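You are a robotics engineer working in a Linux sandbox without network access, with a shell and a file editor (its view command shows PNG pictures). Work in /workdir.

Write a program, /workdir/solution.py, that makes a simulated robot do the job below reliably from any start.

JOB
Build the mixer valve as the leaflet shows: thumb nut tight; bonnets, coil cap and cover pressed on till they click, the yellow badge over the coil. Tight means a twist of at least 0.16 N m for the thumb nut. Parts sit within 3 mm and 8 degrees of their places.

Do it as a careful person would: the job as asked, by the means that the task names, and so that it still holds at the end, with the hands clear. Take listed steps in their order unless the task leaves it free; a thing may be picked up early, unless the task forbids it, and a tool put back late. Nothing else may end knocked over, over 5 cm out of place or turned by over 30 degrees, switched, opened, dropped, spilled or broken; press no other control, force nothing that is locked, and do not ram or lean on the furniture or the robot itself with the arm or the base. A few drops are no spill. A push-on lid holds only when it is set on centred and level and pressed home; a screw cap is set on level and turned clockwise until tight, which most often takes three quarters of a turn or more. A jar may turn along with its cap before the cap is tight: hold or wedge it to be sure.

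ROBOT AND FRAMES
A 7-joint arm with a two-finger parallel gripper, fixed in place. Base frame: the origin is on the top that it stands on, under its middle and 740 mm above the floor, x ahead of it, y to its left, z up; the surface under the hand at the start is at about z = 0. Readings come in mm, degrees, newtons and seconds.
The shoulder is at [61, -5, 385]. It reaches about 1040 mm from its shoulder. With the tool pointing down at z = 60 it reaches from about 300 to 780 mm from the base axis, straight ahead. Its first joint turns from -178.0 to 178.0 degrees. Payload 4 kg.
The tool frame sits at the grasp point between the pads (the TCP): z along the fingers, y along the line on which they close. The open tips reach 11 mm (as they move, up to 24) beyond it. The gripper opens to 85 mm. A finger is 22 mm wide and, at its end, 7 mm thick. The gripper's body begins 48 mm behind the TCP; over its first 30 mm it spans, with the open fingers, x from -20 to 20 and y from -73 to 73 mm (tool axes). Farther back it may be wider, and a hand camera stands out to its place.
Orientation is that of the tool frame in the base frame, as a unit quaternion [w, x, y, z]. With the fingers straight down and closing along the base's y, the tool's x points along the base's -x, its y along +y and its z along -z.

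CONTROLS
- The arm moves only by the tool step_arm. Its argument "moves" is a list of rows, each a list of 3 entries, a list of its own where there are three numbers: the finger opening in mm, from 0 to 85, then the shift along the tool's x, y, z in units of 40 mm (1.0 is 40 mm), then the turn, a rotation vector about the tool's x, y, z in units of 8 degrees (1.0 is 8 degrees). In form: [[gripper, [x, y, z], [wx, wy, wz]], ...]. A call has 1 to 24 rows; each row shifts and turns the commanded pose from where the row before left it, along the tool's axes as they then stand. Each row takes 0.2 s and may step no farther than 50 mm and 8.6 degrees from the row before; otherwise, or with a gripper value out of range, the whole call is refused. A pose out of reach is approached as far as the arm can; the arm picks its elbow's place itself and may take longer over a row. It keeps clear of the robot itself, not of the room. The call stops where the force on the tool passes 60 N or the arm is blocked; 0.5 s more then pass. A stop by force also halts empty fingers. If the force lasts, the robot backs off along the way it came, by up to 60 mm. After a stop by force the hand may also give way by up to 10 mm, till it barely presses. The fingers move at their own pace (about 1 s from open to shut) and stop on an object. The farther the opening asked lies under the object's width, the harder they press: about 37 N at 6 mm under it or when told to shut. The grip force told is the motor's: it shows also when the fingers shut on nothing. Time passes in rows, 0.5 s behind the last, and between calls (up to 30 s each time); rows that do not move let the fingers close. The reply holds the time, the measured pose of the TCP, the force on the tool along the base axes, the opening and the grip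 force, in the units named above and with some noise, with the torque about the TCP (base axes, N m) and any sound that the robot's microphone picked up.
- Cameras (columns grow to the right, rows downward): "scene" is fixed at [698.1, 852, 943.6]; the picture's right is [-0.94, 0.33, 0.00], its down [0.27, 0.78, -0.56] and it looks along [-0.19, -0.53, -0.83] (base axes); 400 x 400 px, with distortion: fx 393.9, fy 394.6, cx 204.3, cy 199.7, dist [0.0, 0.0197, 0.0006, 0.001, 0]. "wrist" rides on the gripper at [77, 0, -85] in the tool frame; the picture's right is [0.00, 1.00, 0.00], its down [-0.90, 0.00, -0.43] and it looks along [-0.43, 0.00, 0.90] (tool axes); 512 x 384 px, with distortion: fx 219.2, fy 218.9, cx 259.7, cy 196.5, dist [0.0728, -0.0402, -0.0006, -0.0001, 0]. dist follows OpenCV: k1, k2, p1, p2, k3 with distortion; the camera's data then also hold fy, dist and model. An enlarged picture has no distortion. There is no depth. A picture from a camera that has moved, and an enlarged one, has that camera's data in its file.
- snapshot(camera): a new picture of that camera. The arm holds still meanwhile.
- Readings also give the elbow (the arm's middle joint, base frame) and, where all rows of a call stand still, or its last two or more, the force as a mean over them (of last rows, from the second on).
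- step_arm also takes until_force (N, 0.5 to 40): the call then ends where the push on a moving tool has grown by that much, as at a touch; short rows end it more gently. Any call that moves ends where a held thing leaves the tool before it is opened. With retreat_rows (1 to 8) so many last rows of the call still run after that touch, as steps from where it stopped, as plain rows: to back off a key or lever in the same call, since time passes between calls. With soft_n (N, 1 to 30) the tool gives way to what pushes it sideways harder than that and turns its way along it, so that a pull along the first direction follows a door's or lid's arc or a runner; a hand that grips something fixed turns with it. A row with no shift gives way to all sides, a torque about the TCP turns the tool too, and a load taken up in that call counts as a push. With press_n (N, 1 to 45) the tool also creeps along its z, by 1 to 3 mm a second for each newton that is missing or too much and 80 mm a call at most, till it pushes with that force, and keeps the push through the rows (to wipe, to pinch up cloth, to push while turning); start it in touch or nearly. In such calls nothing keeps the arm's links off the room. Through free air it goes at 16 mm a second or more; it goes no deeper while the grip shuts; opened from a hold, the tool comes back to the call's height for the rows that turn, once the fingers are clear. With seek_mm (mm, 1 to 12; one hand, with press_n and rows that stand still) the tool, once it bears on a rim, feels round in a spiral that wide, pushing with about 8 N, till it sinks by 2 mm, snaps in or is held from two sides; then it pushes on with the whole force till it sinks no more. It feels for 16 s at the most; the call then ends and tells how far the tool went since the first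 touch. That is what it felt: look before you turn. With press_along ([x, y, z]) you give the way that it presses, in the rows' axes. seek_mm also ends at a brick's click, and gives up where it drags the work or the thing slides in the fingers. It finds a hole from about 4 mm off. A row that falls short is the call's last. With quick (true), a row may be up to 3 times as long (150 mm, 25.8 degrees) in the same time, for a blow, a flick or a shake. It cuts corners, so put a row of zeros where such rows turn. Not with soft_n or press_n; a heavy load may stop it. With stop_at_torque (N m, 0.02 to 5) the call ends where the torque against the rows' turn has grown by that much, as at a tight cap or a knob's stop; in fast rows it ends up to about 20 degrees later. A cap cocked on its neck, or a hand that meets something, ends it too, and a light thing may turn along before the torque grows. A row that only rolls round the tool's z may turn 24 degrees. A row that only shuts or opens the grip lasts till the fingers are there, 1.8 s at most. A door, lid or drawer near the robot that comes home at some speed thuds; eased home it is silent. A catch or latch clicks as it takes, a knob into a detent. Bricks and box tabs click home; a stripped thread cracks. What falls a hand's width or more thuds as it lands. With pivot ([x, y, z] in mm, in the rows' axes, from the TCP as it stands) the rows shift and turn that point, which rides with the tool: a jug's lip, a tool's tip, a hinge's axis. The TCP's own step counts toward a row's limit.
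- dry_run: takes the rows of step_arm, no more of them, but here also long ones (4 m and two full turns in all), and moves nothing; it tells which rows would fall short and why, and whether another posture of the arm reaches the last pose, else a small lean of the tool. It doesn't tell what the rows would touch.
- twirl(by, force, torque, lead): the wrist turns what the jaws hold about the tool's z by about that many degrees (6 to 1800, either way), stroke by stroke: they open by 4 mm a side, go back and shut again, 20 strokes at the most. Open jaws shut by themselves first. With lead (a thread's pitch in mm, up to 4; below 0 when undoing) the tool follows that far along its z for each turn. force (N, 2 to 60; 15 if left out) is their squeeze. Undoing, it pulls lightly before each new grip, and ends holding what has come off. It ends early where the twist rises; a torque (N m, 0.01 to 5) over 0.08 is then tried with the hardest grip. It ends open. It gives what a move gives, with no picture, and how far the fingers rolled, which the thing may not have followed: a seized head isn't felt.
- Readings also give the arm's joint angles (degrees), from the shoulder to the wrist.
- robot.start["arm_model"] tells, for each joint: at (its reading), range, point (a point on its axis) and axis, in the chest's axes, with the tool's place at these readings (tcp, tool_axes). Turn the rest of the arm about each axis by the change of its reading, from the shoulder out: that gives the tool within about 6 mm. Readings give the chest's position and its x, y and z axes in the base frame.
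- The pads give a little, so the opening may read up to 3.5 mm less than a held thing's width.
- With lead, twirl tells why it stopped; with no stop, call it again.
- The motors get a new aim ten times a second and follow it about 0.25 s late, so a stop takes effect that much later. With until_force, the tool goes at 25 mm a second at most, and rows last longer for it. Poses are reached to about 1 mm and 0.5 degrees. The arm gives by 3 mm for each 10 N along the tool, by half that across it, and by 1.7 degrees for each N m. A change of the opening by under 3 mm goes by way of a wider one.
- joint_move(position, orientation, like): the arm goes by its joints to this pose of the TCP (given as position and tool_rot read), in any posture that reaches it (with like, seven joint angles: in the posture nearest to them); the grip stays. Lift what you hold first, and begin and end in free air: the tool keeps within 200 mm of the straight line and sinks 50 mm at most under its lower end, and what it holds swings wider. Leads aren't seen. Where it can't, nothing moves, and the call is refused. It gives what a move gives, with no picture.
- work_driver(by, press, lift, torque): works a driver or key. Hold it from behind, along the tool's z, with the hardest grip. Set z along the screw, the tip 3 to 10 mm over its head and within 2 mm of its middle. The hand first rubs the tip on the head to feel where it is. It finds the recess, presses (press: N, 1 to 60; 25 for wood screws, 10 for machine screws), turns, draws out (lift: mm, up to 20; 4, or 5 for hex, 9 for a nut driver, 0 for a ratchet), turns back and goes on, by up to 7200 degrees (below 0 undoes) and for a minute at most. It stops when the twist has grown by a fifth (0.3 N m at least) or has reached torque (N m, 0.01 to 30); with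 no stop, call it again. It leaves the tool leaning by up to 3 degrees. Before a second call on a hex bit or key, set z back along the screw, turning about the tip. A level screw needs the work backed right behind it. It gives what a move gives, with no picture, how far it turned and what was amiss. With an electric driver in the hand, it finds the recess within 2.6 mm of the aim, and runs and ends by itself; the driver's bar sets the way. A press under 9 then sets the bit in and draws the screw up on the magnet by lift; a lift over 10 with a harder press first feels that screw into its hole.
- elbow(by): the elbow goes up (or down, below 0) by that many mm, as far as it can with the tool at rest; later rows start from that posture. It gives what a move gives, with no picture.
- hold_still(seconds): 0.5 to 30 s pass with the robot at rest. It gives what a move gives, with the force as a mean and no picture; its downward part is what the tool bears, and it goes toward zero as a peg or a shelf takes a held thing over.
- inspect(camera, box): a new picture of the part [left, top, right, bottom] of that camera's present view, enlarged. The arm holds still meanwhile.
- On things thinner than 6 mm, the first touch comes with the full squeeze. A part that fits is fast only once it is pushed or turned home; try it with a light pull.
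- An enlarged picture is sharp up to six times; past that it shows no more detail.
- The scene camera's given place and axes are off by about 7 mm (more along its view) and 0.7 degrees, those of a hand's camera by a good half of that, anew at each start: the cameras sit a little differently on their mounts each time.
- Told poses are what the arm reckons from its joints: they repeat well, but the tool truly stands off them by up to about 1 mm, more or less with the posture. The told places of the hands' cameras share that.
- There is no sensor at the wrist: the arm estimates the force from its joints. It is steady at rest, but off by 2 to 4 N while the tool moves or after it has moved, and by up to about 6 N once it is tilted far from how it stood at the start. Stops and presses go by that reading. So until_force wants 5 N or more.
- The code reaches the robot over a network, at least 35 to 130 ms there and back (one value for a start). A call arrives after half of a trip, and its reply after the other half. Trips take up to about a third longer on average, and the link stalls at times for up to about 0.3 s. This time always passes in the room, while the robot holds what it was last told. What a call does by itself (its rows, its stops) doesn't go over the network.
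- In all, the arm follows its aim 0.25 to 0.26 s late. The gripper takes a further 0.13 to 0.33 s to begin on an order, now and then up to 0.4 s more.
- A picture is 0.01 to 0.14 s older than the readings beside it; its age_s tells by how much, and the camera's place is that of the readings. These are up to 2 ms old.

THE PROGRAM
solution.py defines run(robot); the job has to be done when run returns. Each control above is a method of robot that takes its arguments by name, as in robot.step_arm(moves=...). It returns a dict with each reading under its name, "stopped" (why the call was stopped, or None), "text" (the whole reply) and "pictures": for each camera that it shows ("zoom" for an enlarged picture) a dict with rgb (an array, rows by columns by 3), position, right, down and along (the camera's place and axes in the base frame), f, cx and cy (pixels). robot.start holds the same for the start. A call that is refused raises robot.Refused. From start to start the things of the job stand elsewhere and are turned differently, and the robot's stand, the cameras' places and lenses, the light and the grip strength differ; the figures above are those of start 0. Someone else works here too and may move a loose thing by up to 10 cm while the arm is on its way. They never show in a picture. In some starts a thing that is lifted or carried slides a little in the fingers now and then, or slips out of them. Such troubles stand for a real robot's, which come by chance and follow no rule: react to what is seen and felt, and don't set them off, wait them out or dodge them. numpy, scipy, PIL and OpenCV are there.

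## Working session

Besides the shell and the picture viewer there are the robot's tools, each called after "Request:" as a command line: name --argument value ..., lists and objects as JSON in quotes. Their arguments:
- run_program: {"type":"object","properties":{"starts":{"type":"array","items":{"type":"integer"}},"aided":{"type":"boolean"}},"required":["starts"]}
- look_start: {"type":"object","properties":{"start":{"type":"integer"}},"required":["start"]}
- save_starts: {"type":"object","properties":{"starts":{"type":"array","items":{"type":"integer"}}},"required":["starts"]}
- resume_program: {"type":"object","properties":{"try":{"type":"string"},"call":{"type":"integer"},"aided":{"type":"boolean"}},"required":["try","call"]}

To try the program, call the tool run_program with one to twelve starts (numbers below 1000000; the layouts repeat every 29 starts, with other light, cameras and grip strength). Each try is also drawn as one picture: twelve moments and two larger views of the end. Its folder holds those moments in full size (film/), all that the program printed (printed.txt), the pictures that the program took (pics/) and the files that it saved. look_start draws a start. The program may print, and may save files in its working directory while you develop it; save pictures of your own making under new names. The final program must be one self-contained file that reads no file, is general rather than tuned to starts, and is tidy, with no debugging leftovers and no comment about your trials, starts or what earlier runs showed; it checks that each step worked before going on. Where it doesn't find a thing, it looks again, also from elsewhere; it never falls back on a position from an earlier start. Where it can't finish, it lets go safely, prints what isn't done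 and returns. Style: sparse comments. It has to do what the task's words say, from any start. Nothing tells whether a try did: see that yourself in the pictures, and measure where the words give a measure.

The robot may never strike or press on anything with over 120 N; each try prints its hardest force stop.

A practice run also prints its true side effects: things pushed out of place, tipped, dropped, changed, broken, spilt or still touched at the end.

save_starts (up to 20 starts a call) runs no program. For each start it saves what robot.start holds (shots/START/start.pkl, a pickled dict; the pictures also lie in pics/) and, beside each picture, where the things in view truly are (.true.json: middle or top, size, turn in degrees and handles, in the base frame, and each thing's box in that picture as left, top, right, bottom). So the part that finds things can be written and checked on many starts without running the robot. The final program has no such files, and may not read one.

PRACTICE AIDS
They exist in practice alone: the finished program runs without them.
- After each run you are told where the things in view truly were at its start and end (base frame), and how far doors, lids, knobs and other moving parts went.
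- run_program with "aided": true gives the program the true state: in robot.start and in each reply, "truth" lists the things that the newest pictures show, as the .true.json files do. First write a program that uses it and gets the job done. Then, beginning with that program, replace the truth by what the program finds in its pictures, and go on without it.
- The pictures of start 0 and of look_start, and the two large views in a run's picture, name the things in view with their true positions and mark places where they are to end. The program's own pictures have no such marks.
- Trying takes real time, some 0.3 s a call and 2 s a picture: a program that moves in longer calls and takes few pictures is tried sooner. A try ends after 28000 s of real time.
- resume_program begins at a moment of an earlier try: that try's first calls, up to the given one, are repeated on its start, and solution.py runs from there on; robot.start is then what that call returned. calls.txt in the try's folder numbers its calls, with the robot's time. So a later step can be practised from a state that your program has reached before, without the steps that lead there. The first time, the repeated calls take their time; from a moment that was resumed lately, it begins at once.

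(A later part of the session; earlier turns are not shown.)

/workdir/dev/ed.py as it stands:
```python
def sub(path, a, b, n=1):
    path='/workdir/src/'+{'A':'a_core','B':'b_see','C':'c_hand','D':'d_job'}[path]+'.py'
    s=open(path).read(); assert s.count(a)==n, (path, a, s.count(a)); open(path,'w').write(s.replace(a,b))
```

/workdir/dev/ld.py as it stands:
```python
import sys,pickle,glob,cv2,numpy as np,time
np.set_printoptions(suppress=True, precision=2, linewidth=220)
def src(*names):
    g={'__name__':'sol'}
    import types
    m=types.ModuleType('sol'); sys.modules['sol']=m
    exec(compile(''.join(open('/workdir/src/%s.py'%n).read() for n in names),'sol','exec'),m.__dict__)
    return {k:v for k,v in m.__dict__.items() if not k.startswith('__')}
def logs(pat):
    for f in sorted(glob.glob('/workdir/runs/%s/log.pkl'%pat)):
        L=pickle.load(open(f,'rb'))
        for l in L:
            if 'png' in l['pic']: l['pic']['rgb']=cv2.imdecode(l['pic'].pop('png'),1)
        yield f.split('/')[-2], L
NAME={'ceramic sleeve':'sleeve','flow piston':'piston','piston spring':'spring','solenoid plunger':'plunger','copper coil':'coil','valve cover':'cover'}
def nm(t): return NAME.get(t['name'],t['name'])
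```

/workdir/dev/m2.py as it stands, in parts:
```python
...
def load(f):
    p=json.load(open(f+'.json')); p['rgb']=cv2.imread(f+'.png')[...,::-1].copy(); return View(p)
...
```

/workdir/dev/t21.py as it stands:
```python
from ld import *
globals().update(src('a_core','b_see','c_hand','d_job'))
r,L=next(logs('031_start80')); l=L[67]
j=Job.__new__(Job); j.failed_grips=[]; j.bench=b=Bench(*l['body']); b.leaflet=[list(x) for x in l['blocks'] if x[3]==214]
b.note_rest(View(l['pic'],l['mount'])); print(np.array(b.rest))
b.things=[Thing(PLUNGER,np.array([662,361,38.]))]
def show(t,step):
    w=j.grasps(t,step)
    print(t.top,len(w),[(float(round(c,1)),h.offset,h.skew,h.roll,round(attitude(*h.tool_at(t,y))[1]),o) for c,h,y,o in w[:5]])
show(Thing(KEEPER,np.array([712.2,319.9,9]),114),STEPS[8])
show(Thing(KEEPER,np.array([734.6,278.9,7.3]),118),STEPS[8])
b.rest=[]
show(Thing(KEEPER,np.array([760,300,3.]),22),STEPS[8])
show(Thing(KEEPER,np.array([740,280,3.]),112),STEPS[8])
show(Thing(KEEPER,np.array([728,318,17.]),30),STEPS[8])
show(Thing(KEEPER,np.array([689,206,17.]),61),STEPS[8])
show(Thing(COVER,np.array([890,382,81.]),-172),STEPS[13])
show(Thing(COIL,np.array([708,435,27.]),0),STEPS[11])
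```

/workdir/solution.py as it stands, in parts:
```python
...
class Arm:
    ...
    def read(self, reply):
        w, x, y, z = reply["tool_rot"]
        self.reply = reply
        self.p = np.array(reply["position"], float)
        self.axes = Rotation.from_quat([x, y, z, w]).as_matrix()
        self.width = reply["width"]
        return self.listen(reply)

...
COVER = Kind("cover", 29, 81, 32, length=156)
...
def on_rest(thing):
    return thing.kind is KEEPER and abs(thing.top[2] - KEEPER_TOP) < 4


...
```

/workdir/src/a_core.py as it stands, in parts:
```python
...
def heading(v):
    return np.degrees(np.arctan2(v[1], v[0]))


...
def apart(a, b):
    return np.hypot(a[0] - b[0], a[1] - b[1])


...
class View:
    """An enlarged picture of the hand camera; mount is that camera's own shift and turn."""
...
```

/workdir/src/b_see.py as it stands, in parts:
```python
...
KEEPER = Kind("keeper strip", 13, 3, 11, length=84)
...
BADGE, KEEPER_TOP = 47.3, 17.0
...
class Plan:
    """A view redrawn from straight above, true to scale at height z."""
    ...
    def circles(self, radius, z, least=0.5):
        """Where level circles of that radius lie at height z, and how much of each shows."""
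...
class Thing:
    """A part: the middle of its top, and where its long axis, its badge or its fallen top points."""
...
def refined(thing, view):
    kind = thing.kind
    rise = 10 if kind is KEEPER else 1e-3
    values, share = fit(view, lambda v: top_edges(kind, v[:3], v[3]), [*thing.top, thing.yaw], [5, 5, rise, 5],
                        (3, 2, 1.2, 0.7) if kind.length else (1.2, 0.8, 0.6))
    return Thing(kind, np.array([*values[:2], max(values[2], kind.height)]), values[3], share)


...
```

View /workdir/pics/m.png

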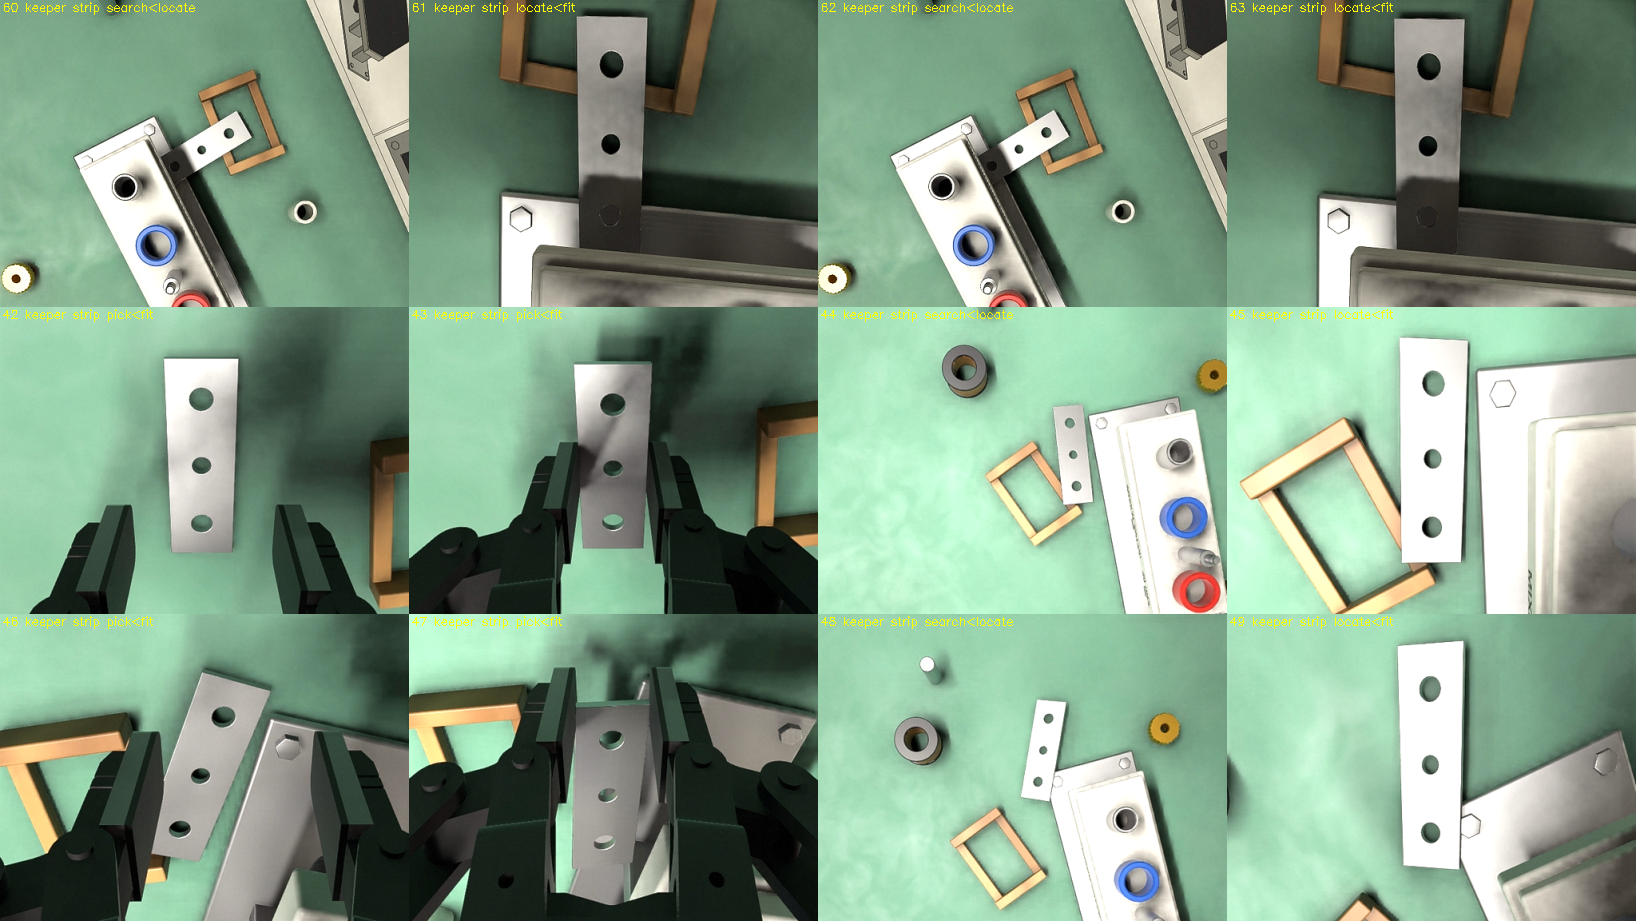

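```bash
cd /workdir/dev && python - <<'E'
from ed import sub
sub('B','''    return [Thing(KEEPER, (a + b) / 2, heading(b - a)) for k, a in enumerate(outer) for b in outer[:k]
            if 47 < apart(a, b) < 57 and any(apart(c, (a + b) / 2) < 1.2 for c in inner)][:1]
''','''    whole = [Thing(KEEPER, (a + b) / 2, heading(b - a)) for k, a in enumerate(outer) for b in outer[:k]
             if 47 < apart(a, b) < 57 and any(apart(c, (a + b) / 2) < 1.2 for c in inner)]
    partly = (refined(Thing(KEEPER, c, heading(c - a)), plan.view)
              for a, c in product(outer[:4], inner[:4]) if 23.5 < apart(a, c) < 28.5)
    return whole[:1] or list(islice((thing for thing in partly if thing.score > 0.7), 1))
''')
E
cat > t22.py <<'E'
from ld import *
import sys
from multiprocessing import Pool
globals().update(src('a_core','b_see','c_hand','d_job'))
def one(pat):
    out=[];n=0
    for r,L in logs(pat):
        for i,l in enumerate(L):
            if not l['body'] or not any(k in l['tag'] for k in ('survey','search','locate')): continue
            v=View(l['pic'],l['mount']); plan=Plan(v,25); n+=1
            outer, inner = ([p for p, _ in plan.circles(radius, KEEPER_TOP, 0.55)] for radius in (4.3, 3.6))
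            whole=[1 for k, a in enumerate(outer) for b in outer[:k] if 47 < apart(a, b) < 57 and any(apart(c, (a + b) / 2) < 1.2 for c in inner)]
            if whole: continue
            ps=[refined(Thing(KEEPER, c, heading(c - a)), plan.view) for a, c in product(outer[:4], inner[:4]) if 23.5 < apart(a, c) < 28.5]
            if ps:
                t=max(ps,key=lambda t:t.score)
                out.append((t.score,r,i,l['tag'],t.top,round(t.yaw),len(ps)))
    return n,out
if __name__=='__main__':
    import os
    runs=[f.split('/')[-2] for f in sorted(glob.glob('/workdir/runs/*/log.pkl'))][-45:]
    with Pool(os.cpu_count()) as p: R=p.map(one,runs)
    print(sum(n for n,_ in R)); A=sorted((o for _,x in R for o in x),key=lambda o:-o[0]); print(len(A))
    for o in A[:60]: print('%.2f'%o[0],*o[1:])
E
time python t22.py
```

```text
1715
68
0.78 032_start67 47 keeper strip locate<fit [658.87 196.97   8.47] 140 2
0.78 032_start67 61 keeper strip locate<fit [658.7  197.11   8.41] 140 2
0.78 032_start67 59 keeper strip locate<fit [658.98 197.09   8.6 ] 140 2
0.77 032_start67 57 keeper strip locate<fit [658.97 197.02   8.86] 139 2
0.76 032_start67 51 keeper strip locate<fit [659.05 196.89   8.92] 140 2
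0.75 032_start67 45 keeper strip locate<fit [659.08 196.74   8.49] 140 2
0.73 032_start67 53 keeper strip locate<fit [658.77 196.98   8.5 ] 140 2
0.72 032_start67 49 keeper strip locate<fit [658.96 197.17   8.22] 140 2
0.72 032_start67 55 keeper strip locate<fit [658.85 197.16   8.21] 140 2
0.70 021_start67 67 keeper strip locate<fit [685.05 208.64  16.55] 61 2
0.70 021_start67 75 keeper strip locate<fit [684.99 208.75  16.79] 61 2
0.69 032_start67 63 keeper strip locate<fit [658.97 197.06   8.45] 139 2
0.68 021_start67 71 keeper strip locate<fit [685.03 208.74  16.74] 61 2
0.67 021_start67 65 keeper strip locate<fit [684.96 208.79  16.97] 61 2
0.67 021_start67 69 keeper strip locate<fit [685.05 208.58  16.64] 61 2
0.67 021_start67 77 keeper strip locate<fit [685.05 208.64  16.95] 61 2
0.66 021_start67 61 keeper strip locate<fit [684.79 208.87  16.93] 61 2
0.66 021_start67 63 keeper strip locate<fit [685.2  208.64  17.07] 61 2
0.66 021_start67 73 keeper strip locate<fit [684.74 208.58  16.41] 61 2
0.64 030_start80 23 keeper strip survey<_s2 [728.79 318.93  18.18] 30 2
0.63 026_start80 15 sleeve survey<build [728.8  318.79  17.57] 30 2
0.62 029_start80 23 keeper strip survey<_s2 [729.08 318.69  17.94] 30 2
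0.60 032_start80 23 keeper strip survey<_s2 [728.6  319.41  18.29] 30 2
0.58 025_start61 68 piston survey<search [ 663.16 -346.72   17.05] 178 2
0.58 029_start79 14 keeper strip survey<_s2 [556.07 302.11  16.19] -129 2
0.58 031_start80 23 keeper strip survey<_s2 [728.26 319.21  18.11] 30 2
0.57 024_start67 12 sleeve survey<build [689.45 207.56  17.25] 61 1
0.56 021_start67 12 sleeve survey<build [688.75 207.01  16.72] 61 1
0.56 030_start79 14 keeper strip survey<_s2 [556.42 302.04  15.81] -129 2
0.56 032_start67 20 keeper strip survey<_s2 [689.27 207.6   17.64] 61 1
0.55 025_start61 30 sleeve survey<build [ 663.16 -346.74   16.48] 178 2
0.55 032_start79 21 keeper strip survey<_s2 [555.87 302.47  16.53] 51 2
0.55 024_start61 66 piston survey<search [ 662.82 -347.01   15.72] 178 2
0.55 029_start79 21 keeper strip survey<_s2 [555.64 302.35  17.33] 51 2
0.53 026_start79 13 sleeve survey<build [556.   302.52  17.25] 51 2
0.53 030_start79 21 keeper strip survey<_s2 [555.91 302.22  17.18] 51 2
0.53 032_start79 14 keeper strip survey<_s2 [556.15 302.    16.43] -129 2
0.52 024_start61 30 sleeve survey<build [ 662.56 -346.84   16.73] 178 2
0.52 031_start67 20 keeper strip survey<_s2 [689.74 207.75  17.18] 61 1
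0.48 026_start85 12 sleeve survey<build [685.2  200.02  22.21] 54 2
0.45 021_start68 17 sleeve survey<build [718.64 335.17  15.94] -125 2
0.40 026_start75 12 sleeve survey<build [663.89  -9.88   9.15] 124 2
0.39 030_start73 22 keeper strip survey<_s2 [676.94 -35.34  16.12] -57 2
0.39 026_start84 15 sleeve survey<build [560.86 291.65  21.71] 45 2
0.38 026_start81 12 sleeve survey<build [735.55  22.32  13.18] 129 2
0.37 021_start70 104 cover survey<search [724.36  98.15   7.68] 105 2
0.37 029_start73 22 keeper strip survey<_s2 [673.44 -32.97  24.08] -58 2
0.36 030_start80 20 keeper strip survey<_s2 [731.93 -11.67  12.52] 126 2
0.34 029_start80 20 keeper strip survey<_s2 [718.67  -4.27  34.66] 128 1
0.33 026_start73 14 sleeve survey<build [674.02 -35.92  16.42] -61 2
0.32 031_start80 20 keeper strip survey<_s2 [729.49 -10.77  15.83] 126 2
0.31 026_start86 12 sleeve survey<build [618.49 -79.04   3.  ] -79 2
0.31 032_start80 20 keeper strip survey<_s2 [730.9  -10.96  14.4 ] 126 1
0.30 026_start80 12 sleeve survey<build [726.83  -9.06  21.87] 126 2
0.27 021_start70 119 cover survey<search [820.49 -55.64   4.47] 97 1
0.27 030_start79 27 keeper strip survey<_s2 [389.69  89.31  35.56] -53 1
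0.26 032_start79 73 keeper strip survey<_s2 [611.08 -13.27  29.94] 131 1
0.24 030_start79 28 keeper strip survey<_s2 [613.93 -14.    12.91] 127 1
0.21 022_start47 11 cover survey<build [306.98  75.61  21.06] 107 1
0.20 021_start71 12 sleeve survey<build [532.41 117.05   7.23] 79 1
real	3m31.078s
user	5m56.217s
sys	0m7.985s
```

```bash
cd /workdir/dev && python - <<'E'
from ed import sub
sub('B','if thing.score > 0.7), 1))','if thing.score > 0.6), 1))')
E
cd .. && ./mk && awk 'length>120' solution.py; python -m pyflakes solution.py 2>&1 | head; grep -n "#" solution.py; sed -n '/^def plain_holds/,/^def turning_holds/p;/    def placing/,/    def grasps/p' solution.py; wc -l solution.py
```

```text
python3.13: No module named pyflakes
19:# The valve body, along its axis from the blue seat, and its heights.
469:    # Glare can bleach a brass top, but not its flank.
904:    # Looking
1039:    # Moving
1092:    # Taking parts
1273:    # Fitting parts
def plain_holds(thing):
    """Holds of an upright part, each with its cost."""
    kind = thing.kind
    offsets, slants = [20, 40, 55] * bool(kind.length), [(12, 0), (22, 0)] * (kind is COVER)
    if kind is KEEPER:
        offsets = [7, 20, 30] if on_rest(thing) else [7, 20, 30, 39]
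        slants = [] if on_rest(thing) else [(0, 4), (0, 8)] if thing.top[2] > 6 else [(20, 0)]
    for flip, offset, (skew, roll), lean in product(
            (0, 180)[:1 + bool(kind.length)], [0] + [k * offset for offset in offsets for k in (-1, 1)],
            [(0, 0)] + [(k * skew, k * roll) for skew, roll in slants for k in (1, -1)],
            (0, 10, -10, 20, -20, 30, -30, 40, 50)):
        axes = down(flip, lean)
        knuckles = 50 * -axes[2, 2] - 19.5 * abs(axes[2, 0])
        depth = min(kind.depth, knuckles, thing.top[2] - 1 - 11 * abs(axes[2, 0]))
        if depth >= (-3 if kind is KEEPER else 0.5 * kind.depth):
            middle = np.array([-offset, 0, depth - kind.height / 2]) @ axes + tip(2 * kind.radius) * UP
            cost = abs(lean) / 10 + abs(offset) / 15 + abs(skew) / 6 + abs(roll) / 2
            yield cost, Hold(kind, middle, axes.T, 0, offset, skew, roll)


def turning_holds(thing):
    def placing(self, hold, step):
        """The tool's pose with the part's foot at height 0 over its place, if it can be put on from this hold."""
        bench, kind = self.bench, hold.kind
        steepness = -hold.axes[2, 2]
        if (kind is not step.kind or hold.tilt or hold.skew or hold.roll
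                or abs(hold.offset) > (25 if kind is COVER else 8)
                or steepness < (0.999 if kind is NUT else 0.85 if kind is KEEPER else 0.62)):
            return None
        for spin in (0, 180) if kind is KEEPER else (0,):
            p, axes = hold.tool_for(bench.on_body(step.u, kind.height / 2), bench.yaw + spin)
            if workable(p + step.seated * UP, axes) and workable(p + (step.rim + 20) * UP, axes):
                return p, axes
        return None

    def grasps(self, thing, step):
1417 solution.py
```

```bash
cd /workdir/dev && python - <<'E'
from ed import sub
sub('C','''def plain_holds(thing):
''','''def variations(thing):
    """Where along a long part to grip, and the slants (skew, roll) that let the hand reach farther."""
    if on_rest(thing):
        return [7, 20, 30], []
    if thing.kind is KEEPER:
        return [7, 20, 30, 39], [(0, 4), (0, 8)] if thing.top[2] > 6 else [(20, 0)]
    return [20, 40, 55] if thing.kind.length else [], [(12, 0), (22, 0)] if thing.kind is COVER else []


def plain_holds(thing):
''')
sub('C','''    offsets, slants = [20, 40, 55] * bool(kind.length), [(12, 0), (22, 0)] * (kind is COVER)
    if kind is KEEPER:
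        offsets = [7, 20, 30] if on_rest(thing) else [7, 20, 30, 39]
        slants = [] if on_rest(thing) else [(0, 4), (0, 8)] if thing.top[2] > 6 else [(20, 0)]
    for flip, offset, (skew, roll), lean in product(
            (0, 180)[:1 + bool(kind.length)], [0] + [k * offset for offset in offsets for k in (-1, 1)],
            [(0, 0)] + [(k * skew, k * roll) for skew, roll in slants for k in (1, -1)],
            (0, 10, -10, 20, -20, 30, -30, 40, 50)):
''','''    offsets, slants = variations(thing)
    offsets = [0] + [k * offset for offset in offsets for k in (-1, 1)]
    slants = [(0, 0)] + [(k * skew, k * roll) for skew, roll in slants for k in (1, -1)]
    for flip, offset, (skew, roll), lean in product((0, 180) if kind.length else [0], offsets, slants,
                                                    (0, 10, -10, 20, -20, 30, -30, 40, 50)):
''')
sub('D','''hold.tilt or hold.skew or hold.roll
                or abs(hold.offset) > (25 if kind is COVER else 8)
''','''hold.tilt or hold.slanted or abs(hold.offset) > (25 if kind is COVER else 8)
''')
sub('D','''        if not (hold.skew or hold.roll):
''','''        if not hold.slanted:
''')
sub('C','''    roll: float = 0.0

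''','''    roll: float = 0.0

    @property
    def slanted(self):
        return bool(self.skew or self.roll)

''')
E
python t21.py; cd .. && ./mk && awk 'length>120' solution.py; cp solution.py dev/final_3.py; python - <<'E'
import ast,re
s=open('/workdir/solution.py').read(); t=ast.parse(s)
names=set()
for n in ast.walk(t):
    if isinstance(n,(ast.FunctionDef,ast.ClassDef)): names.add(n.name)
    elif isinstance(n,ast.Name) and isinstance(n.ctx,ast.Store): names.add(n.id)
    elif isinstance(n,ast.Attribute) and isinstance(n.ctx,ast.Store): names.add(n.attr)
    elif isinstance(n,ast.alias): names.add(n.asname or n.name)
print([n for n in names if len(re.findall(r'\b%s\b'%n,s))<2])
print(re.findall(r'truth|open\(|pickle|print\(.*',s))
E
```

```text
[[724.59 321.01  18.    37.    25.     0.    14.  ]
 [693.21 310.82  18.     4.    25.     0.    14.  ]
 [755.98 331.21  18.     4.    25.     0.    14.  ]]
[712.2 319.9   9. ] 422 [(29.4, -39, 0, -4, -20, 42), (29.4, -39, 0, -4, 20, 42), (29.6, -39, 0, -4, -10, 42), (29.6, -39, 0, -4, 10, 42), (30.1, -39, 0, -4, 0, 42)]
[734.6 278.9   7.3] 394 [(18.7, -20, 0, -4, 0, 42), (19.0, -20, 0, -4, 0, 42), (19.4, -30, 0, -4, 0, 42), (19.6, -7, 0, -4, -10, 42), (19.6, -30, 0, -4, 0, 42)]
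[760. 300.   3.] 90 [(1.0, 0, 0, 0, 10, 42), (1.5, 7, 0, 0, 10, 42), (1.5, -7, 0, 0, 10, 42), (2.0, 0, 0, 0, 10, 35), (2.0, 0, 0, 0, 20, 42)]
[740. 280.   3.] 132 [(19.5, 0, -20, 0, 10, 42), (19.5, 0, 20, 0, 10, 42), (20.0, 7, -20, 0, 10, 42), (20.0, -7, 20, 0, 10, 42), (20.0, -7, -20, 0, 10, 42)]
[728. 318.  17.] 74 [(1.1, 0, 0, 0, 10, 42), (1.5, 7, 0, 0, 10, 42), (1.5, -7, 0, 0, 10, 42), (2.1, 0, 0, 0, 10, 35), (2.1, 0, 0, 0, 20, 42)]
[689. 206.  17.] 94 [(24.5, 30, 0, 0, 0, 42), (25.5, 30, 0, 0, 0, 35), (25.5, -30, 0, 0, 0, 35), (27.5, -30, 0, 0, 50, 42), (27.6, -30, 0, 0, 50, 35)]
[890. 382.  81.] 92 [(18.3, 0, 0, 0, 40, 85), (19.3, 0, 0, 0, 40, 78), (19.3, 0, 0, 0, 50, 85), (19.6, 20, 0, 0, 40, 85), (20.0, 40, 0, 0, 30, 85)]
[708. 435.  27.] 72 [(2.0, 0, 0, 0, 20, 52), (2.3, 0, 0, 0, 20, 52), (2.3, 0, 0, 0, 20, 52), (2.5, 0, 0, 0, 20, 52), (2.5, 0, 0, 0, 20, 52)]
[]
['print(f"{step.kind.name}: {trouble}")', 'print("The mixer valve is built.")', 'print(f"Stopped: {trouble}. Not done: " + ", ".join(step.kind.name for step in job.todo))']
```

Request:
run_program --starts '[138,139,140,141,142,143,144,212,224,200,201,202]'

```text
start 138: the program ran to its end; ended at 686 s after 344 calls; force stops 0; side effects: none; picture: runs/033_start138/film.png
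truly, at the start (base frame, mm): ceramic sleeve middle [606.0, 146.0, 16.0], turned -142.0 degrees; flow piston middle [341.0, 169.0, 11.0], turned -103.0 degrees; piston spring middle [454.0, 147.0, 10.0], turned -157.0 degrees; ceramic sleeve middle [484.0, 51.0, 16.0], turned -132.0 degrees; flow piston middle [391.0, 152.0, 11.0], turned -121.0 degrees; piston spring middle [471.0, -58.0, 10.0], turned -135.0 degrees; keeper strip middle [728.0, 318.0, 16.0], turned -150.0 degrees; solenoid plunger middle [662.0, 361.0, 19.0], turned -140.0 degrees; copper coil middle [708.0, 435.0, 14.0], turned -114.0 degrees; blue bonnet middle [285.0, 82.0, 16.0], turned -135.0 degrees; red bonnet middle [403.0, -45.0, 16.0], turned -162.0 degrees; thumb nut middle [618.0, 330.0, 8.0], turned -106.0 degrees; coil cap middle [625.0, 452.0, 8.0], turned -145.0 degrees; valve cover middle [890.0, 382.0, 41.0], turned -172.0 degrees
truly, at the end (base frame, mm): valve cover middle [576.0, 202.0, 107.0], turned -135.0 degrees; leaflet middle [786.0, 19.0, 133.0], turned -121.0 degrees; keeper rest middle [730.0, 316.0, 7.0], turned -150.0 degrees
The mixer valve is built.

start 139: the program ran to its end; ended at 743 s after 377 calls; force stops 0; side effects: none; picture: runs/033_start139/film.png
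truly, at the start (base frame, mm): ceramic sleeve middle [503.0, 245.0, 16.0], turned -128.0 degrees; flow piston middle [505.0, 60.0, 11.0], turned -138.0 degrees; piston spring middle [393.0, 96.0, 10.0], turned -144.0 degrees; ceramic sleeve middle [434.0, 119.0, 16.0], turned -100.0 degrees; flow piston middle [428.0, 171.0, 11.0], turned -97.0 degrees; piston spring middle [492.0, -18.0, 10.0], turned -131.0 degrees; keeper strip middle [726.0, 301.0, 16.0], turned -144.0 degrees; solenoid plunger middle [644.0, 377.0, 19.0], turned -106.0 degrees; copper coil middle [603.0, 433.0, 14.0], turned -111.0 degrees; blue bonnet middle [294.0, 81.0, 16.0], turned -104.0 degrees; red bonnet middle [320.0, 20.0, 16.0], turned -131.0 degrees; thumb nut middle [580.0, 290.0, 8.0], turned -142.0 degrees; coil cap middle [722.0, 425.0, 8.0], turned -134.0 degrees; valve cover middle [826.0, 417.0, 41.0], turned -136.0 degrees; leaflet middle [791.0, 51.0, 133.0], turned -120.0 degrees; keeper rest middle [726.0, 301.0, 7.0], turned -144.0 degrees
truly, at the end (base frame, mm): valve cover middle [576.0, 202.0, 107.0], turned -135.0 degrees; leaflet middle [791.0, 51.0, 133.0], turned -120.0 degrees; keeper rest middle [728.0, 299.0, 7.0], turned -143.0 degrees
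The mixer valve is built.

start 140: the program ran to its end; ended at 677 s after 344 calls; force stops 0; side effects: none; picture: runs/033_start140/film.png
truly, at the start (base frame, mm): ceramic sleeve middle [390.0, 215.0, 16.0], turned -133.0 degrees; flow piston middle [351.0, 121.0, 11.0], turned -111.0 degrees; piston spring middle [332.0, 143.0, 10.0], turned -134.0 degrees; ceramic sleeve middle [504.0, 73.0, 16.0], turned -120.0 degrees; flow piston middle [386.0, 95.0, 11.0], turned -113.0 degrees; piston spring middle [485.0, 41.0, 10.0], turned -131.0 degrees; keeper strip middle [712.0, 301.0, 16.0], turned -141.0 degrees; solenoid plunger middle [535.0, 374.0, 19.0], turned -128.0 degrees; copper coil middle [586.0, 422.0, 14.0], turned -160.0 degrees; blue bonnet middle [289.0, 50.0, 16.0], turned -107.0 degrees; red bonnet middle [501.0, -65.0, 16.0], turned -149.0 degrees; thumb nut middle [635.0, 327.0, 8.0], turned -115.0 degrees; coil cap middle [763.0, 456.0, 8.0], turned -133.0 degrees; valve cover middle [840.0, 400.0, 41.0], turned -129.0 degrees
truly, at the end (base frame, mm): valve cover middle [576.0, 202.0, 107.0], turned -135.0 degrees; leaflet middle [774.0, 38.0, 133.0], turned -153.0 degrees; keeper rest middle [711.0, 301.0, 7.0], turned -141.0 degrees
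The mixer valve is built.

start 141: the program ran to its end; ended at 675 s after 358 calls; force stops 0; side effects: none; picture: runs/033_start141/film.png
truly, at the start (base frame, mm): ceramic sleeve middle [534.0, 36.0, 16.0], turned -127.0 degrees; flow piston middle [494.0, 186.0, 11.0], turned -141.0 degrees; piston spring middle [309.0, 173.0, 10.0], turned -170.0 degrees; ceramic sleeve middle [485.0, 53.0, 16.0], turned -160.0 degrees; flow piston middle [514.0, 110.0, 11.0], turned -126.0 degrees; piston spring middle [367.0, 32.0, 10.0], turned -159.0 degrees; keeper strip middle [699.0, 318.0, 16.0], turned -146.0 degrees; solenoid plunger middle [654.0, 360.0, 19.0], turned -160.0 degrees; copper coil middle [632.0, 466.0, 14.0], turned -144.0 degrees; blue bonnet middle [426.0, -53.0, 16.0], turned -160.0 degrees; red bonnet middle [463.0, -9.0, 16.0], turned -129.0 degrees; thumb nut middle [574.0, 358.0, 8.0], turned -120.0 degrees; coil cap middle [787.0, 480.0, 8.0], turned -132.0 degrees; valve cover middle [850.0, 405.0, 41.0], turned -154.0 degrees; keeper rest middle [699.0, 318.0, 7.0], turned -146.0 degrees
truly, at the end (base frame, mm): valve cover middle [576.0, 202.0, 107.0], turned -135.0 degrees; leaflet middle [727.0, -57.0, 133.0], turned -118.0 degrees; keeper rest middle [698.0, 318.0, 7.0], turned -145.0 degrees
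spring: it seems to have moved
The mixer valve is built.

start 142: the program ran to its end; ended at 739 s after 363 calls; force stops 0; side effects: none; picture: runs/033_start142/film.png
truly, at the start (base frame, mm): ceramic sleeve middle [460.0, 41.0, 16.0], turned -164.0 degrees; flow piston middle [410.0, 186.0, 11.0], turned -129.0 degrees; piston spring middle [364.0, 163.0, 10.0], turned -121.0 degrees; ceramic sleeve middle [407.0, 134.0, 16.0], turned -121.0 degrees; flow piston middle [517.0, -33.0, 11.0], turned -128.0 degrees; piston spring middle [533.0, 50.0, 10.0], turned -102.0 degrees; keeper strip middle [561.0, 292.0, 16.0], turned -134.0 degrees; solenoid plunger middle [726.0, 257.0, 19.0], turned -156.0 degrees; copper coil middle [610.0, 397.0, 14.0], turned -151.0 degrees; blue bonnet middle [337.0, 123.0, 16.0], turned -131.0 degrees; red bonnet middle [447.0, -75.0, 16.0], turned -136.0 degrees; thumb nut middle [484.0, 338.0, 8.0], turned -129.0 degrees; coil cap middle [720.0, 429.0, 8.0], turned -122.0 degrees; valve cover middle [830.0, 401.0, 41.0], turned -134.0 degrees
truly, at the end (base frame, mm): valve cover middle [576.0, 202.0, 107.0], turned -135.0 degrees; keeper rest middle [561.0, 292.0, 7.0], turned -135.0 degrees; leaflet middle [827.0, 92.0, 133.0], turned -125.0 degrees
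The mixer valve is built.

start 143: the program ran to its end; ended at 692 s after 370 calls; force stops 0; side effects: none; picture: runs/033_start143/film.png
truly, at the start (base frame, mm): ceramic sleeve middle [564.0, 102.0, 16.0], turned -153.0 degrees; flow piston middle [366.0, 230.0, 11.0], turned -100.0 degrees; piston spring middle [338.0, 136.0, 10.0], turned -125.0 degrees; ceramic sleeve middle [446.0, 167.0, 16.0], turned -150.0 degrees; flow piston middle [513.0, 54.0, 11.0], turned -103.0 degrees; piston spring middle [471.0, 136.0, 10.0], turned -128.0 degrees; keeper strip middle [687.0, 201.0, 16.0], turned -126.0 degrees; solenoid plunger middle [700.0, 355.0, 19.0], turned -172.0 degrees; copper coil middle [629.0, 468.0, 14.0], turned -173.0 degrees; blue bonnet middle [410.0, 85.0, 16.0], turned -106.0 degrees; red bonnet middle [408.0, -36.0, 16.0], turned -160.0 degrees; thumb nut middle [528.0, 268.0, 8.0], turned -164.0 degrees; coil cap middle [755.0, 319.0, 8.0], turned -156.0 degrees; valve cover middle [836.0, 296.0, 41.0], turned -128.0 degrees; leaflet middle [704.0, -55.0, 133.0], turned -127.0 degrees
truly, at the end (base frame, mm): valve cover middle [576.0, 202.0, 107.0], turned -135.0 degrees; keeper rest middle [694.0, 195.0, 7.0], turned -125.0 degrees; leaflet middle [704.0, -55.0, 133.0], turned -127.0 degrees
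spring: it seems to have moved
keeper strip: the grip missed it
The mixer valve is built.

start 144: the program ran to its end; ended at 677 s after 359 calls; force stops 0; side effects: none; picture: runs/033_start144/film.png
truly, at the start (base frame, mm): ceramic sleeve middle [406.0, 275.0, 16.0], turned -112.0 degrees; flow piston middle [519.0, 67.0, 11.0], turned -162.0 degrees; piston spring middle [357.0, 131.0, 10.0], turned -150.0 degrees; ceramic sleeve middle [430.0, 131.0, 16.0], turned -122.0 degrees; flow piston middle [414.0, 71.0, 11.0], turned -162.0 degrees; piston spring middle [342.0, 84.0, 10.0], turned -124.0 degrees; keeper strip middle [740.0, 284.0, 16.0], turned -140.0 degrees; solenoid plunger middle [646.0, 424.0, 19.0], turned -147.0 degrees; copper coil middle [546.0, 419.0, 14.0], turned -162.0 degrees; blue bonnet middle [336.0, 210.0, 16.0], turned -118.0 degrees; red bonnet middle [401.0, -51.0, 16.0], turned -165.0 degrees; thumb nut middle [622.0, 355.0, 8.0], turned -120.0 degrees; coil cap middle [595.0, 458.0, 8.0], turned -163.0 degrees; valve cover middle [864.0, 429.0, 41.0], turned -139.0 degrees; leaflet middle [677.0, -51.0, 133.0], turned -148.0 degrees
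truly, at the end (base frame, mm): valve cover middle [577.0, 202.0, 107.0], turned -135.0 degrees; leaflet middle [677.0, -51.0, 133.0], turned -148.0 degrees; keeper rest middle [743.0, 280.0, 7.0], turned -140.0 degrees
coil: stopped in row 10: the held thing left the tool; the commanded pose is now the measured one
The mixer valve is built.

start 212: the program ran to its end; ended at 715 s after 375 calls; force stops 0; side effects: none; picture: runs/033_start212/film.png
truly, at the start (base frame, mm): ceramic sleeve middle [434.0, 298.0, 16.0], turned -153.0 degrees; flow piston middle [370.0, 110.0, 11.0], turned -124.0 degrees; piston spring middle [392.0, 230.0, 10.0], turned -119.0 degrees; ceramic sleeve middle [637.0, 99.0, 16.0], turned -143.0 degrees; flow piston middle [518.0, -34.0, 11.0], turned -146.0 degrees; piston spring middle [451.0, -55.0, 10.0], turned -147.0 degrees; keeper strip middle [689.0, 206.0, 16.0], turned -119.0 degrees; solenoid plunger middle [747.0, 307.0, 19.0], turned -117.0 degrees; copper coil middle [649.0, 444.0, 14.0], turned -123.0 degrees; blue bonnet middle [310.0, 143.0, 16.0], turned -141.0 degrees; red bonnet middle [375.0, -82.0, 16.0], turned -104.0 degrees; thumb nut middle [504.0, 312.0, 8.0], turned -159.0 degrees; coil cap middle [587.0, 473.0, 8.0], turned -99.0 degrees; valve cover middle [904.0, 353.0, 41.0], turned -127.0 degrees
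truly, at the end (base frame, mm): valve cover middle [576.0, 202.0, 107.0], turned -135.0 degrees; keeper rest middle [690.0, 206.0, 7.0], turned -119.0 degrees; leaflet middle [810.0, 24.0, 133.0], turned -136.0 degrees
thumb nut: the grip missed it
The mixer valve is built.

start 224: the program ran to its end; ended at 659 s after 344 calls; force stops 0; side effects: none; picture: runs/033_start224/film.png
truly, at the start (base frame, mm): ceramic sleeve middle [431.0, 212.0, 16.0], turned -166.0 degrees; flow piston middle [564.0, 112.0, 11.0], turned -157.0 degrees; piston spring middle [340.0, 167.0, 10.0], turned -151.0 degrees; ceramic sleeve middle [511.0, 103.0, 16.0], turned -136.0 degrees; flow piston middle [366.0, 129.0, 11.0], turned -122.0 degrees; piston spring middle [387.0, 96.0, 10.0], turned -102.0 degrees; keeper strip middle [556.0, 303.0, 16.0], turned -129.0 degrees; solenoid plunger middle [643.0, 421.0, 19.0], turned -164.0 degrees; copper coil middle [589.0, 404.0, 14.0], turned -150.0 degrees; blue bonnet middle [321.0, 53.0, 16.0], turned -120.0 degrees; red bonnet middle [337.0, -20.0, 16.0], turned -146.0 degrees; thumb nut middle [701.0, 231.0, 8.0], turned -139.0 degrees; coil cap middle [721.0, 448.0, 8.0], turned -107.0 degrees; valve cover middle [882.0, 323.0, 41.0], turned -148.0 degrees; leaflet middle [724.0, 0.0, 133.0], turned -151.0 degrees
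truly, at the end (base frame, mm): valve cover middle [576.0, 202.0, 107.0], turned -135.0 degrees; leaflet middle [724.0, 0.0, 133.0], turned -151.0 degrees; keeper rest middle [556.0, 302.0, 7.0], turned -129.0 degrees
The mixer valve is built.

start 200: the program ran to its end; ended at 697 s after 373 calls; force stops 0; side effects: none; picture: runs/033_start200/film.png
truly, at the start (base frame, mm): ceramic sleeve middle [460.0, 41.0, 16.0], turned -164.0 degrees; flow piston middle [410.0, 186.0, 11.0], turned -129.0 degrees; piston spring middle [364.0, 163.0, 10.0], turned -121.0 degrees; ceramic sleeve middle [407.0, 134.0, 16.0], turned -121.0 degrees; flow piston middle [517.0, -33.0, 11.0], turned -128.0 degrees; piston spring middle [533.0, 50.0, 10.0], turned -102.0 degrees; keeper strip middle [561.0, 292.0, 16.0], turned -134.0 degrees; solenoid plunger middle [726.0, 257.0, 19.0], turned -156.0 degrees; copper coil middle [610.0, 397.0, 14.0], turned -151.0 degrees; blue bonnet middle [337.0, 123.0, 16.0], turned -131.0 degrees; red bonnet middle [447.0, -75.0, 16.0], turned -136.0 degrees; thumb nut middle [484.0, 338.0, 8.0], turned -129.0 degrees; coil cap middle [720.0, 429.0, 8.0], turned -122.0 degrees; valve cover middle [830.0, 401.0, 41.0], turned -134.0 degrees
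truly, at the end (base frame, mm): valve cover middle [576.0, 202.0, 107.0], turned -135.0 degrees; keeper rest middle [561.0, 292.0, 7.0], turned -134.0 degrees; leaflet middle [827.0, 92.0, 133.0], turned -125.0 degrees
coil: stopped in row 3: the held thing left the tool; the commanded pose is now the measured one
The mixer valve is built.

start 201: the program ran to its end; ended at 806 s after 419 calls; force stops 0; side effects: none; picture: runs/033_start201/film.png
truly, at the start (base frame, mm): ceramic sleeve middle [564.0, 102.0, 16.0], turned -153.0 degrees; flow piston middle [366.0, 230.0, 11.0], turned -100.0 degrees; piston spring middle [338.0, 136.0, 10.0], turned -125.0 degrees; ceramic sleeve middle [446.0, 167.0, 16.0], turned -150.0 degrees; flow piston middle [513.0, 54.0, 11.0], turned -103.0 degrees; piston spring middle [471.0, 136.0, 10.0], turned -128.0 degrees; keeper strip middle [687.0, 201.0, 16.0], turned -126.0 degrees; solenoid plunger middle [700.0, 355.0, 19.0], turned -172.0 degrees; copper coil middle [629.0, 468.0, 14.0], turned -173.0 degrees; blue bonnet middle [410.0, 85.0, 16.0], turned -106.0 degrees; red bonnet middle [408.0, -36.0, 16.0], turned -160.0 degrees; thumb nut middle [528.0, 268.0, 8.0], turned -164.0 degrees; coil cap middle [755.0, 319.0, 8.0], turned -156.0 degrees; valve cover middle [836.0, 296.0, 41.0], turned -128.0 degrees; leaflet middle [704.0, -55.0, 133.0], turned -127.0 degrees
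truly, at the end (base frame, mm): valve cover middle [576.0, 202.0, 107.0], turned -135.0 degrees; keeper rest middle [688.0, 200.0, 7.0], turned -126.0 degrees; leaflet middle [704.0, -55.0, 133.0], turned -127.0 degrees
spring: stopped in row 15: the held thing left the tool; the commanded pose is now the measured one
The mixer valve is built.

start 202: the program ran to its end; ended at 678 s after 343 calls; force stops 0; side effects: none; picture: runs/033_start202/film.png
truly, at the start (base frame, mm): ceramic sleeve middle [406.0, 275.0, 16.0], turned -112.0 degrees; flow piston middle [519.0, 67.0, 11.0], turned -162.0 degrees; piston spring middle [357.0, 131.0, 10.0], turned -150.0 degrees; ceramic sleeve middle [430.0, 131.0, 16.0], turned -122.0 degrees; flow piston middle [414.0, 71.0, 11.0], turned -162.0 degrees; piston spring middle [342.0, 84.0, 10.0], turned -124.0 degrees; keeper strip middle [740.0, 284.0, 16.0], turned -140.0 degrees; solenoid plunger middle [646.0, 424.0, 19.0], turned -147.0 degrees; copper coil middle [546.0, 419.0, 14.0], turned -162.0 degrees; blue bonnet middle [336.0, 210.0, 16.0], turned -118.0 degrees; red bonnet middle [401.0, -51.0, 16.0], turned -165.0 degrees; thumb nut middle [622.0, 355.0, 8.0], turned -120.0 degrees; coil cap middle [595.0, 458.0, 8.0], turned -163.0 degrees; valve cover middle [864.0, 429.0, 41.0], turned -139.0 degrees; leaflet middle [677.0, -51.0, 133.0], turned -148.0 degrees
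truly, at the end (base frame, mm): valve cover middle [576.0, 202.0, 107.0], turned -135.0 degrees; leaflet middle [677.0, -51.0, 133.0], turned -148.0 degrees; keeper rest middle [742.0, 283.0, 7.0], turned -140.0 degrees
The mixer valve is built.
```

```bash
cd /workdir && cmp solution.py dev/final_3.py && cmp solution.py runs/033_start138/solution.py && echo same; head -c 600 runs/033_start138/calls.txt; echo; grep -iE "twirl" runs/033_start138/calls.txt | cut -c1-300; grep -ciE "snap|heard" runs/033_start138/calls.txt; ls runs/033_start138/pics | grep -c zoom.png; ls runs/033_start138/pics | tail -n 6; ls runs/033_start138/film; cat runs/033_start138/pics/$(ls runs/033_start138/pics | grep zoom.json | tail -n 1) | head -c 700
```

```text
same
1 1.2 s step_arm
2 8.5 s joint_move
3 10.7 s step_arm
4 10.8 s inspect
5 11.0 s inspect
6 12.9 s step_arm
7 13.0 s inspect
8 16.0 s step_arm
9 16.2 s inspect
10 19.2 s step_arm
11 19.4 s inspect
12 21.2 s step_arm
13 21.3 s inspect
14 22.9 s step_arm
15 23.1 s inspect
16 25.9 s step_arm
17 26.1 s inspect
18 29.1 s step_arm
19 29.2 s inspect
20 30.7 s step_arm
21 30.8 s inspect
22 31.4 s dry_run
23 35.8 s step_arm
24 36.0 s inspect
25 36.1 s inspect
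26 36.3 s dry_run
27 39.8 s step_arm
28 39.9 s inspect
29 40.0 s inspect
30 40.2 s dry_run
31 43.4 s step_arm
32 43.6 s inspect
33 43.7 s inspect
3
238 373.1 s twirl
248 439.6 s twirl
251 504.5 s twirl
253 547.9 s twirl
0
60
365_zoom.json
365_zoom.png
369_zoom.json
369_zoom.png
386_zoom.json
386_zoom.png
00_0s.png
01_29s.png
02_70s.png
03_98s.png
04_126s.png
05_161s.png
06_190s.png
07_236s.png
08_295s.png
09_373s.png
10_580s.png
11_686s.png
{"position": [577.0, 201.6, 389.3], "right": [0.7064, -0.7078, -0.0021], "down": [-0.6688, -0.6685, 0.3254], "along": [-0.2317, -0.2285, -0.9456], "f": 461.1, "cx": 261.3, "cy": 344.9, "age_s": 0.116}
```

View /workdir/runs/033_start201/film.png

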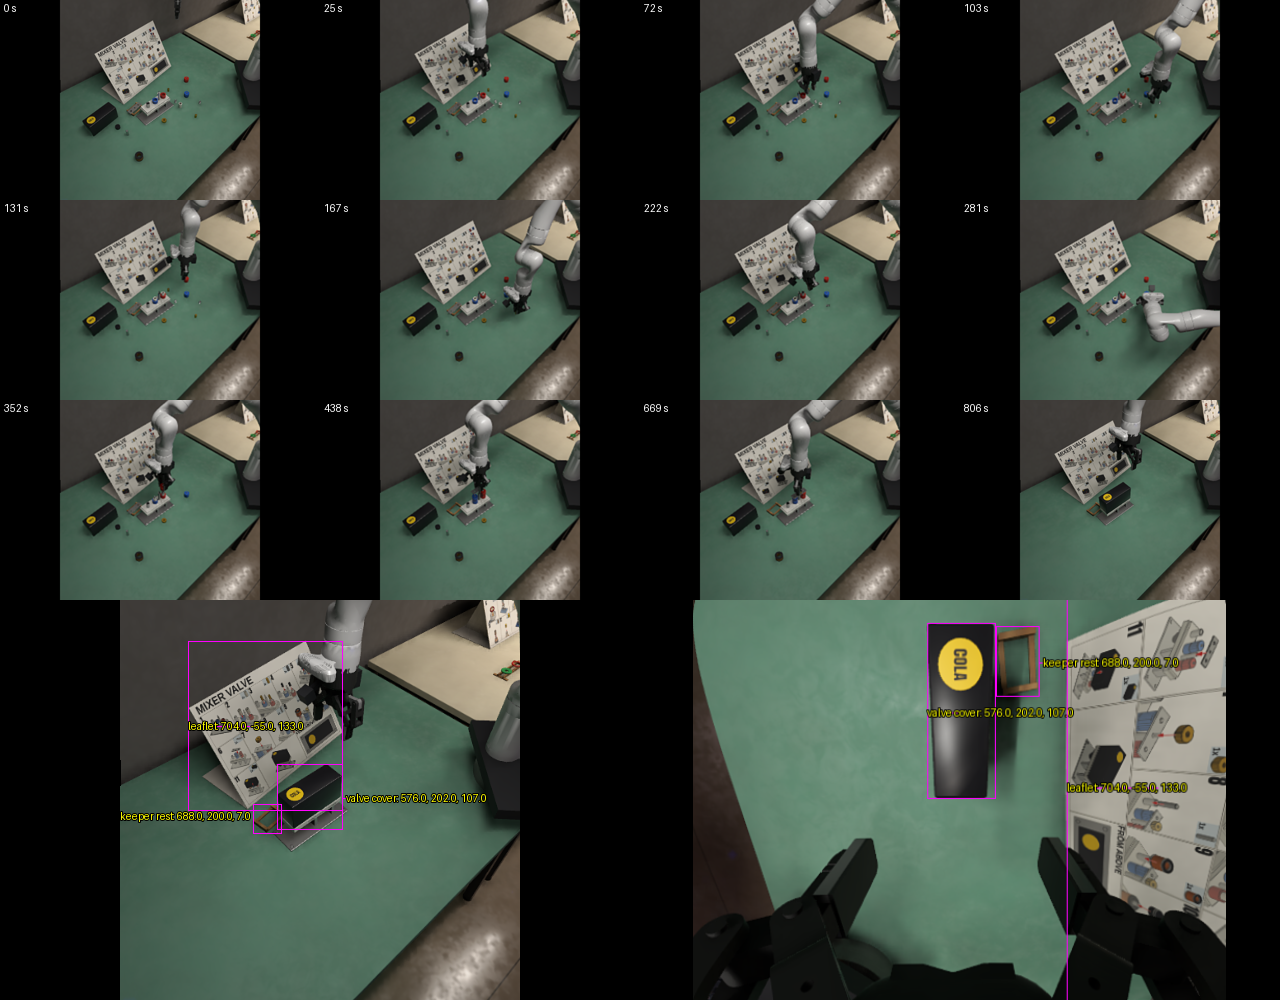

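```bash
cd /workdir && cat > dev/chk.py <<'E'
import sys,glob,json,cv2,numpy as np,os,re
rows=[]
for D in sorted(glob.glob('/workdir/runs/%s_start*'%sys.argv[1])):
    J=sorted(glob.glob(D+'/pics/*_zoom.json')); js=[json.load(open(j)) for j in J]
    end=np.array(js[-1]['position'][:2]); r=np.array(js[-1]['right'][:2]); ax=np.array([-r[1],r[0]]); ax/=np.linalg.norm(ax)
    ims=[]
    for f,j in list(zip(J,js))[14:]:
        d=np.array(j['position'][:2])-end; u=d@ax-1.8; v=d@np.array([-ax[1],ax[0]])
        if abs(v)<4 and min(abs(u-k) for k in (0,-54,-27,45))<5:
            im=cv2.imread(f[:-4]+'png'); h,w=im.shape[:2]; im=cv2.resize(im[:,(w-h)//2:(w+h)//2],(112,112),interpolation=cv2.INTER_AREA)
            ims.append(im)
    n=len(ims); ims=(ims+[0*ims[0]]*16)[:16]; row=np.hstack(ims); cv2.putText(row,D.split('start')[1],(2,12),0,.45,(0,255,255),1); rows.append(row)
    print(D[-12:],n,len(J),'twirls',open(D+'/calls.txt').read().count('twirl'))
cv2.imwrite('/workdir/pics/m.png',np.vstack(rows))
E
python dev/chk.py 033
```

```text
033_start138 14 60 twirls 4
033_start139 14 78 twirls 4
033_start140 14 60 twirls 4
033_start141 14 67 twirls 4
033_start142 14 64 twirls 4
033_start143 14 66 twirls 4
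033_start144 14 63 twirls 4
033_start200 14 65 twirls 4
033_start201 14 71 twirls 4
033_start202 14 60 twirls 4
033_start212 14 65 twirls 4
033_start224 14 60 twirls 4
```

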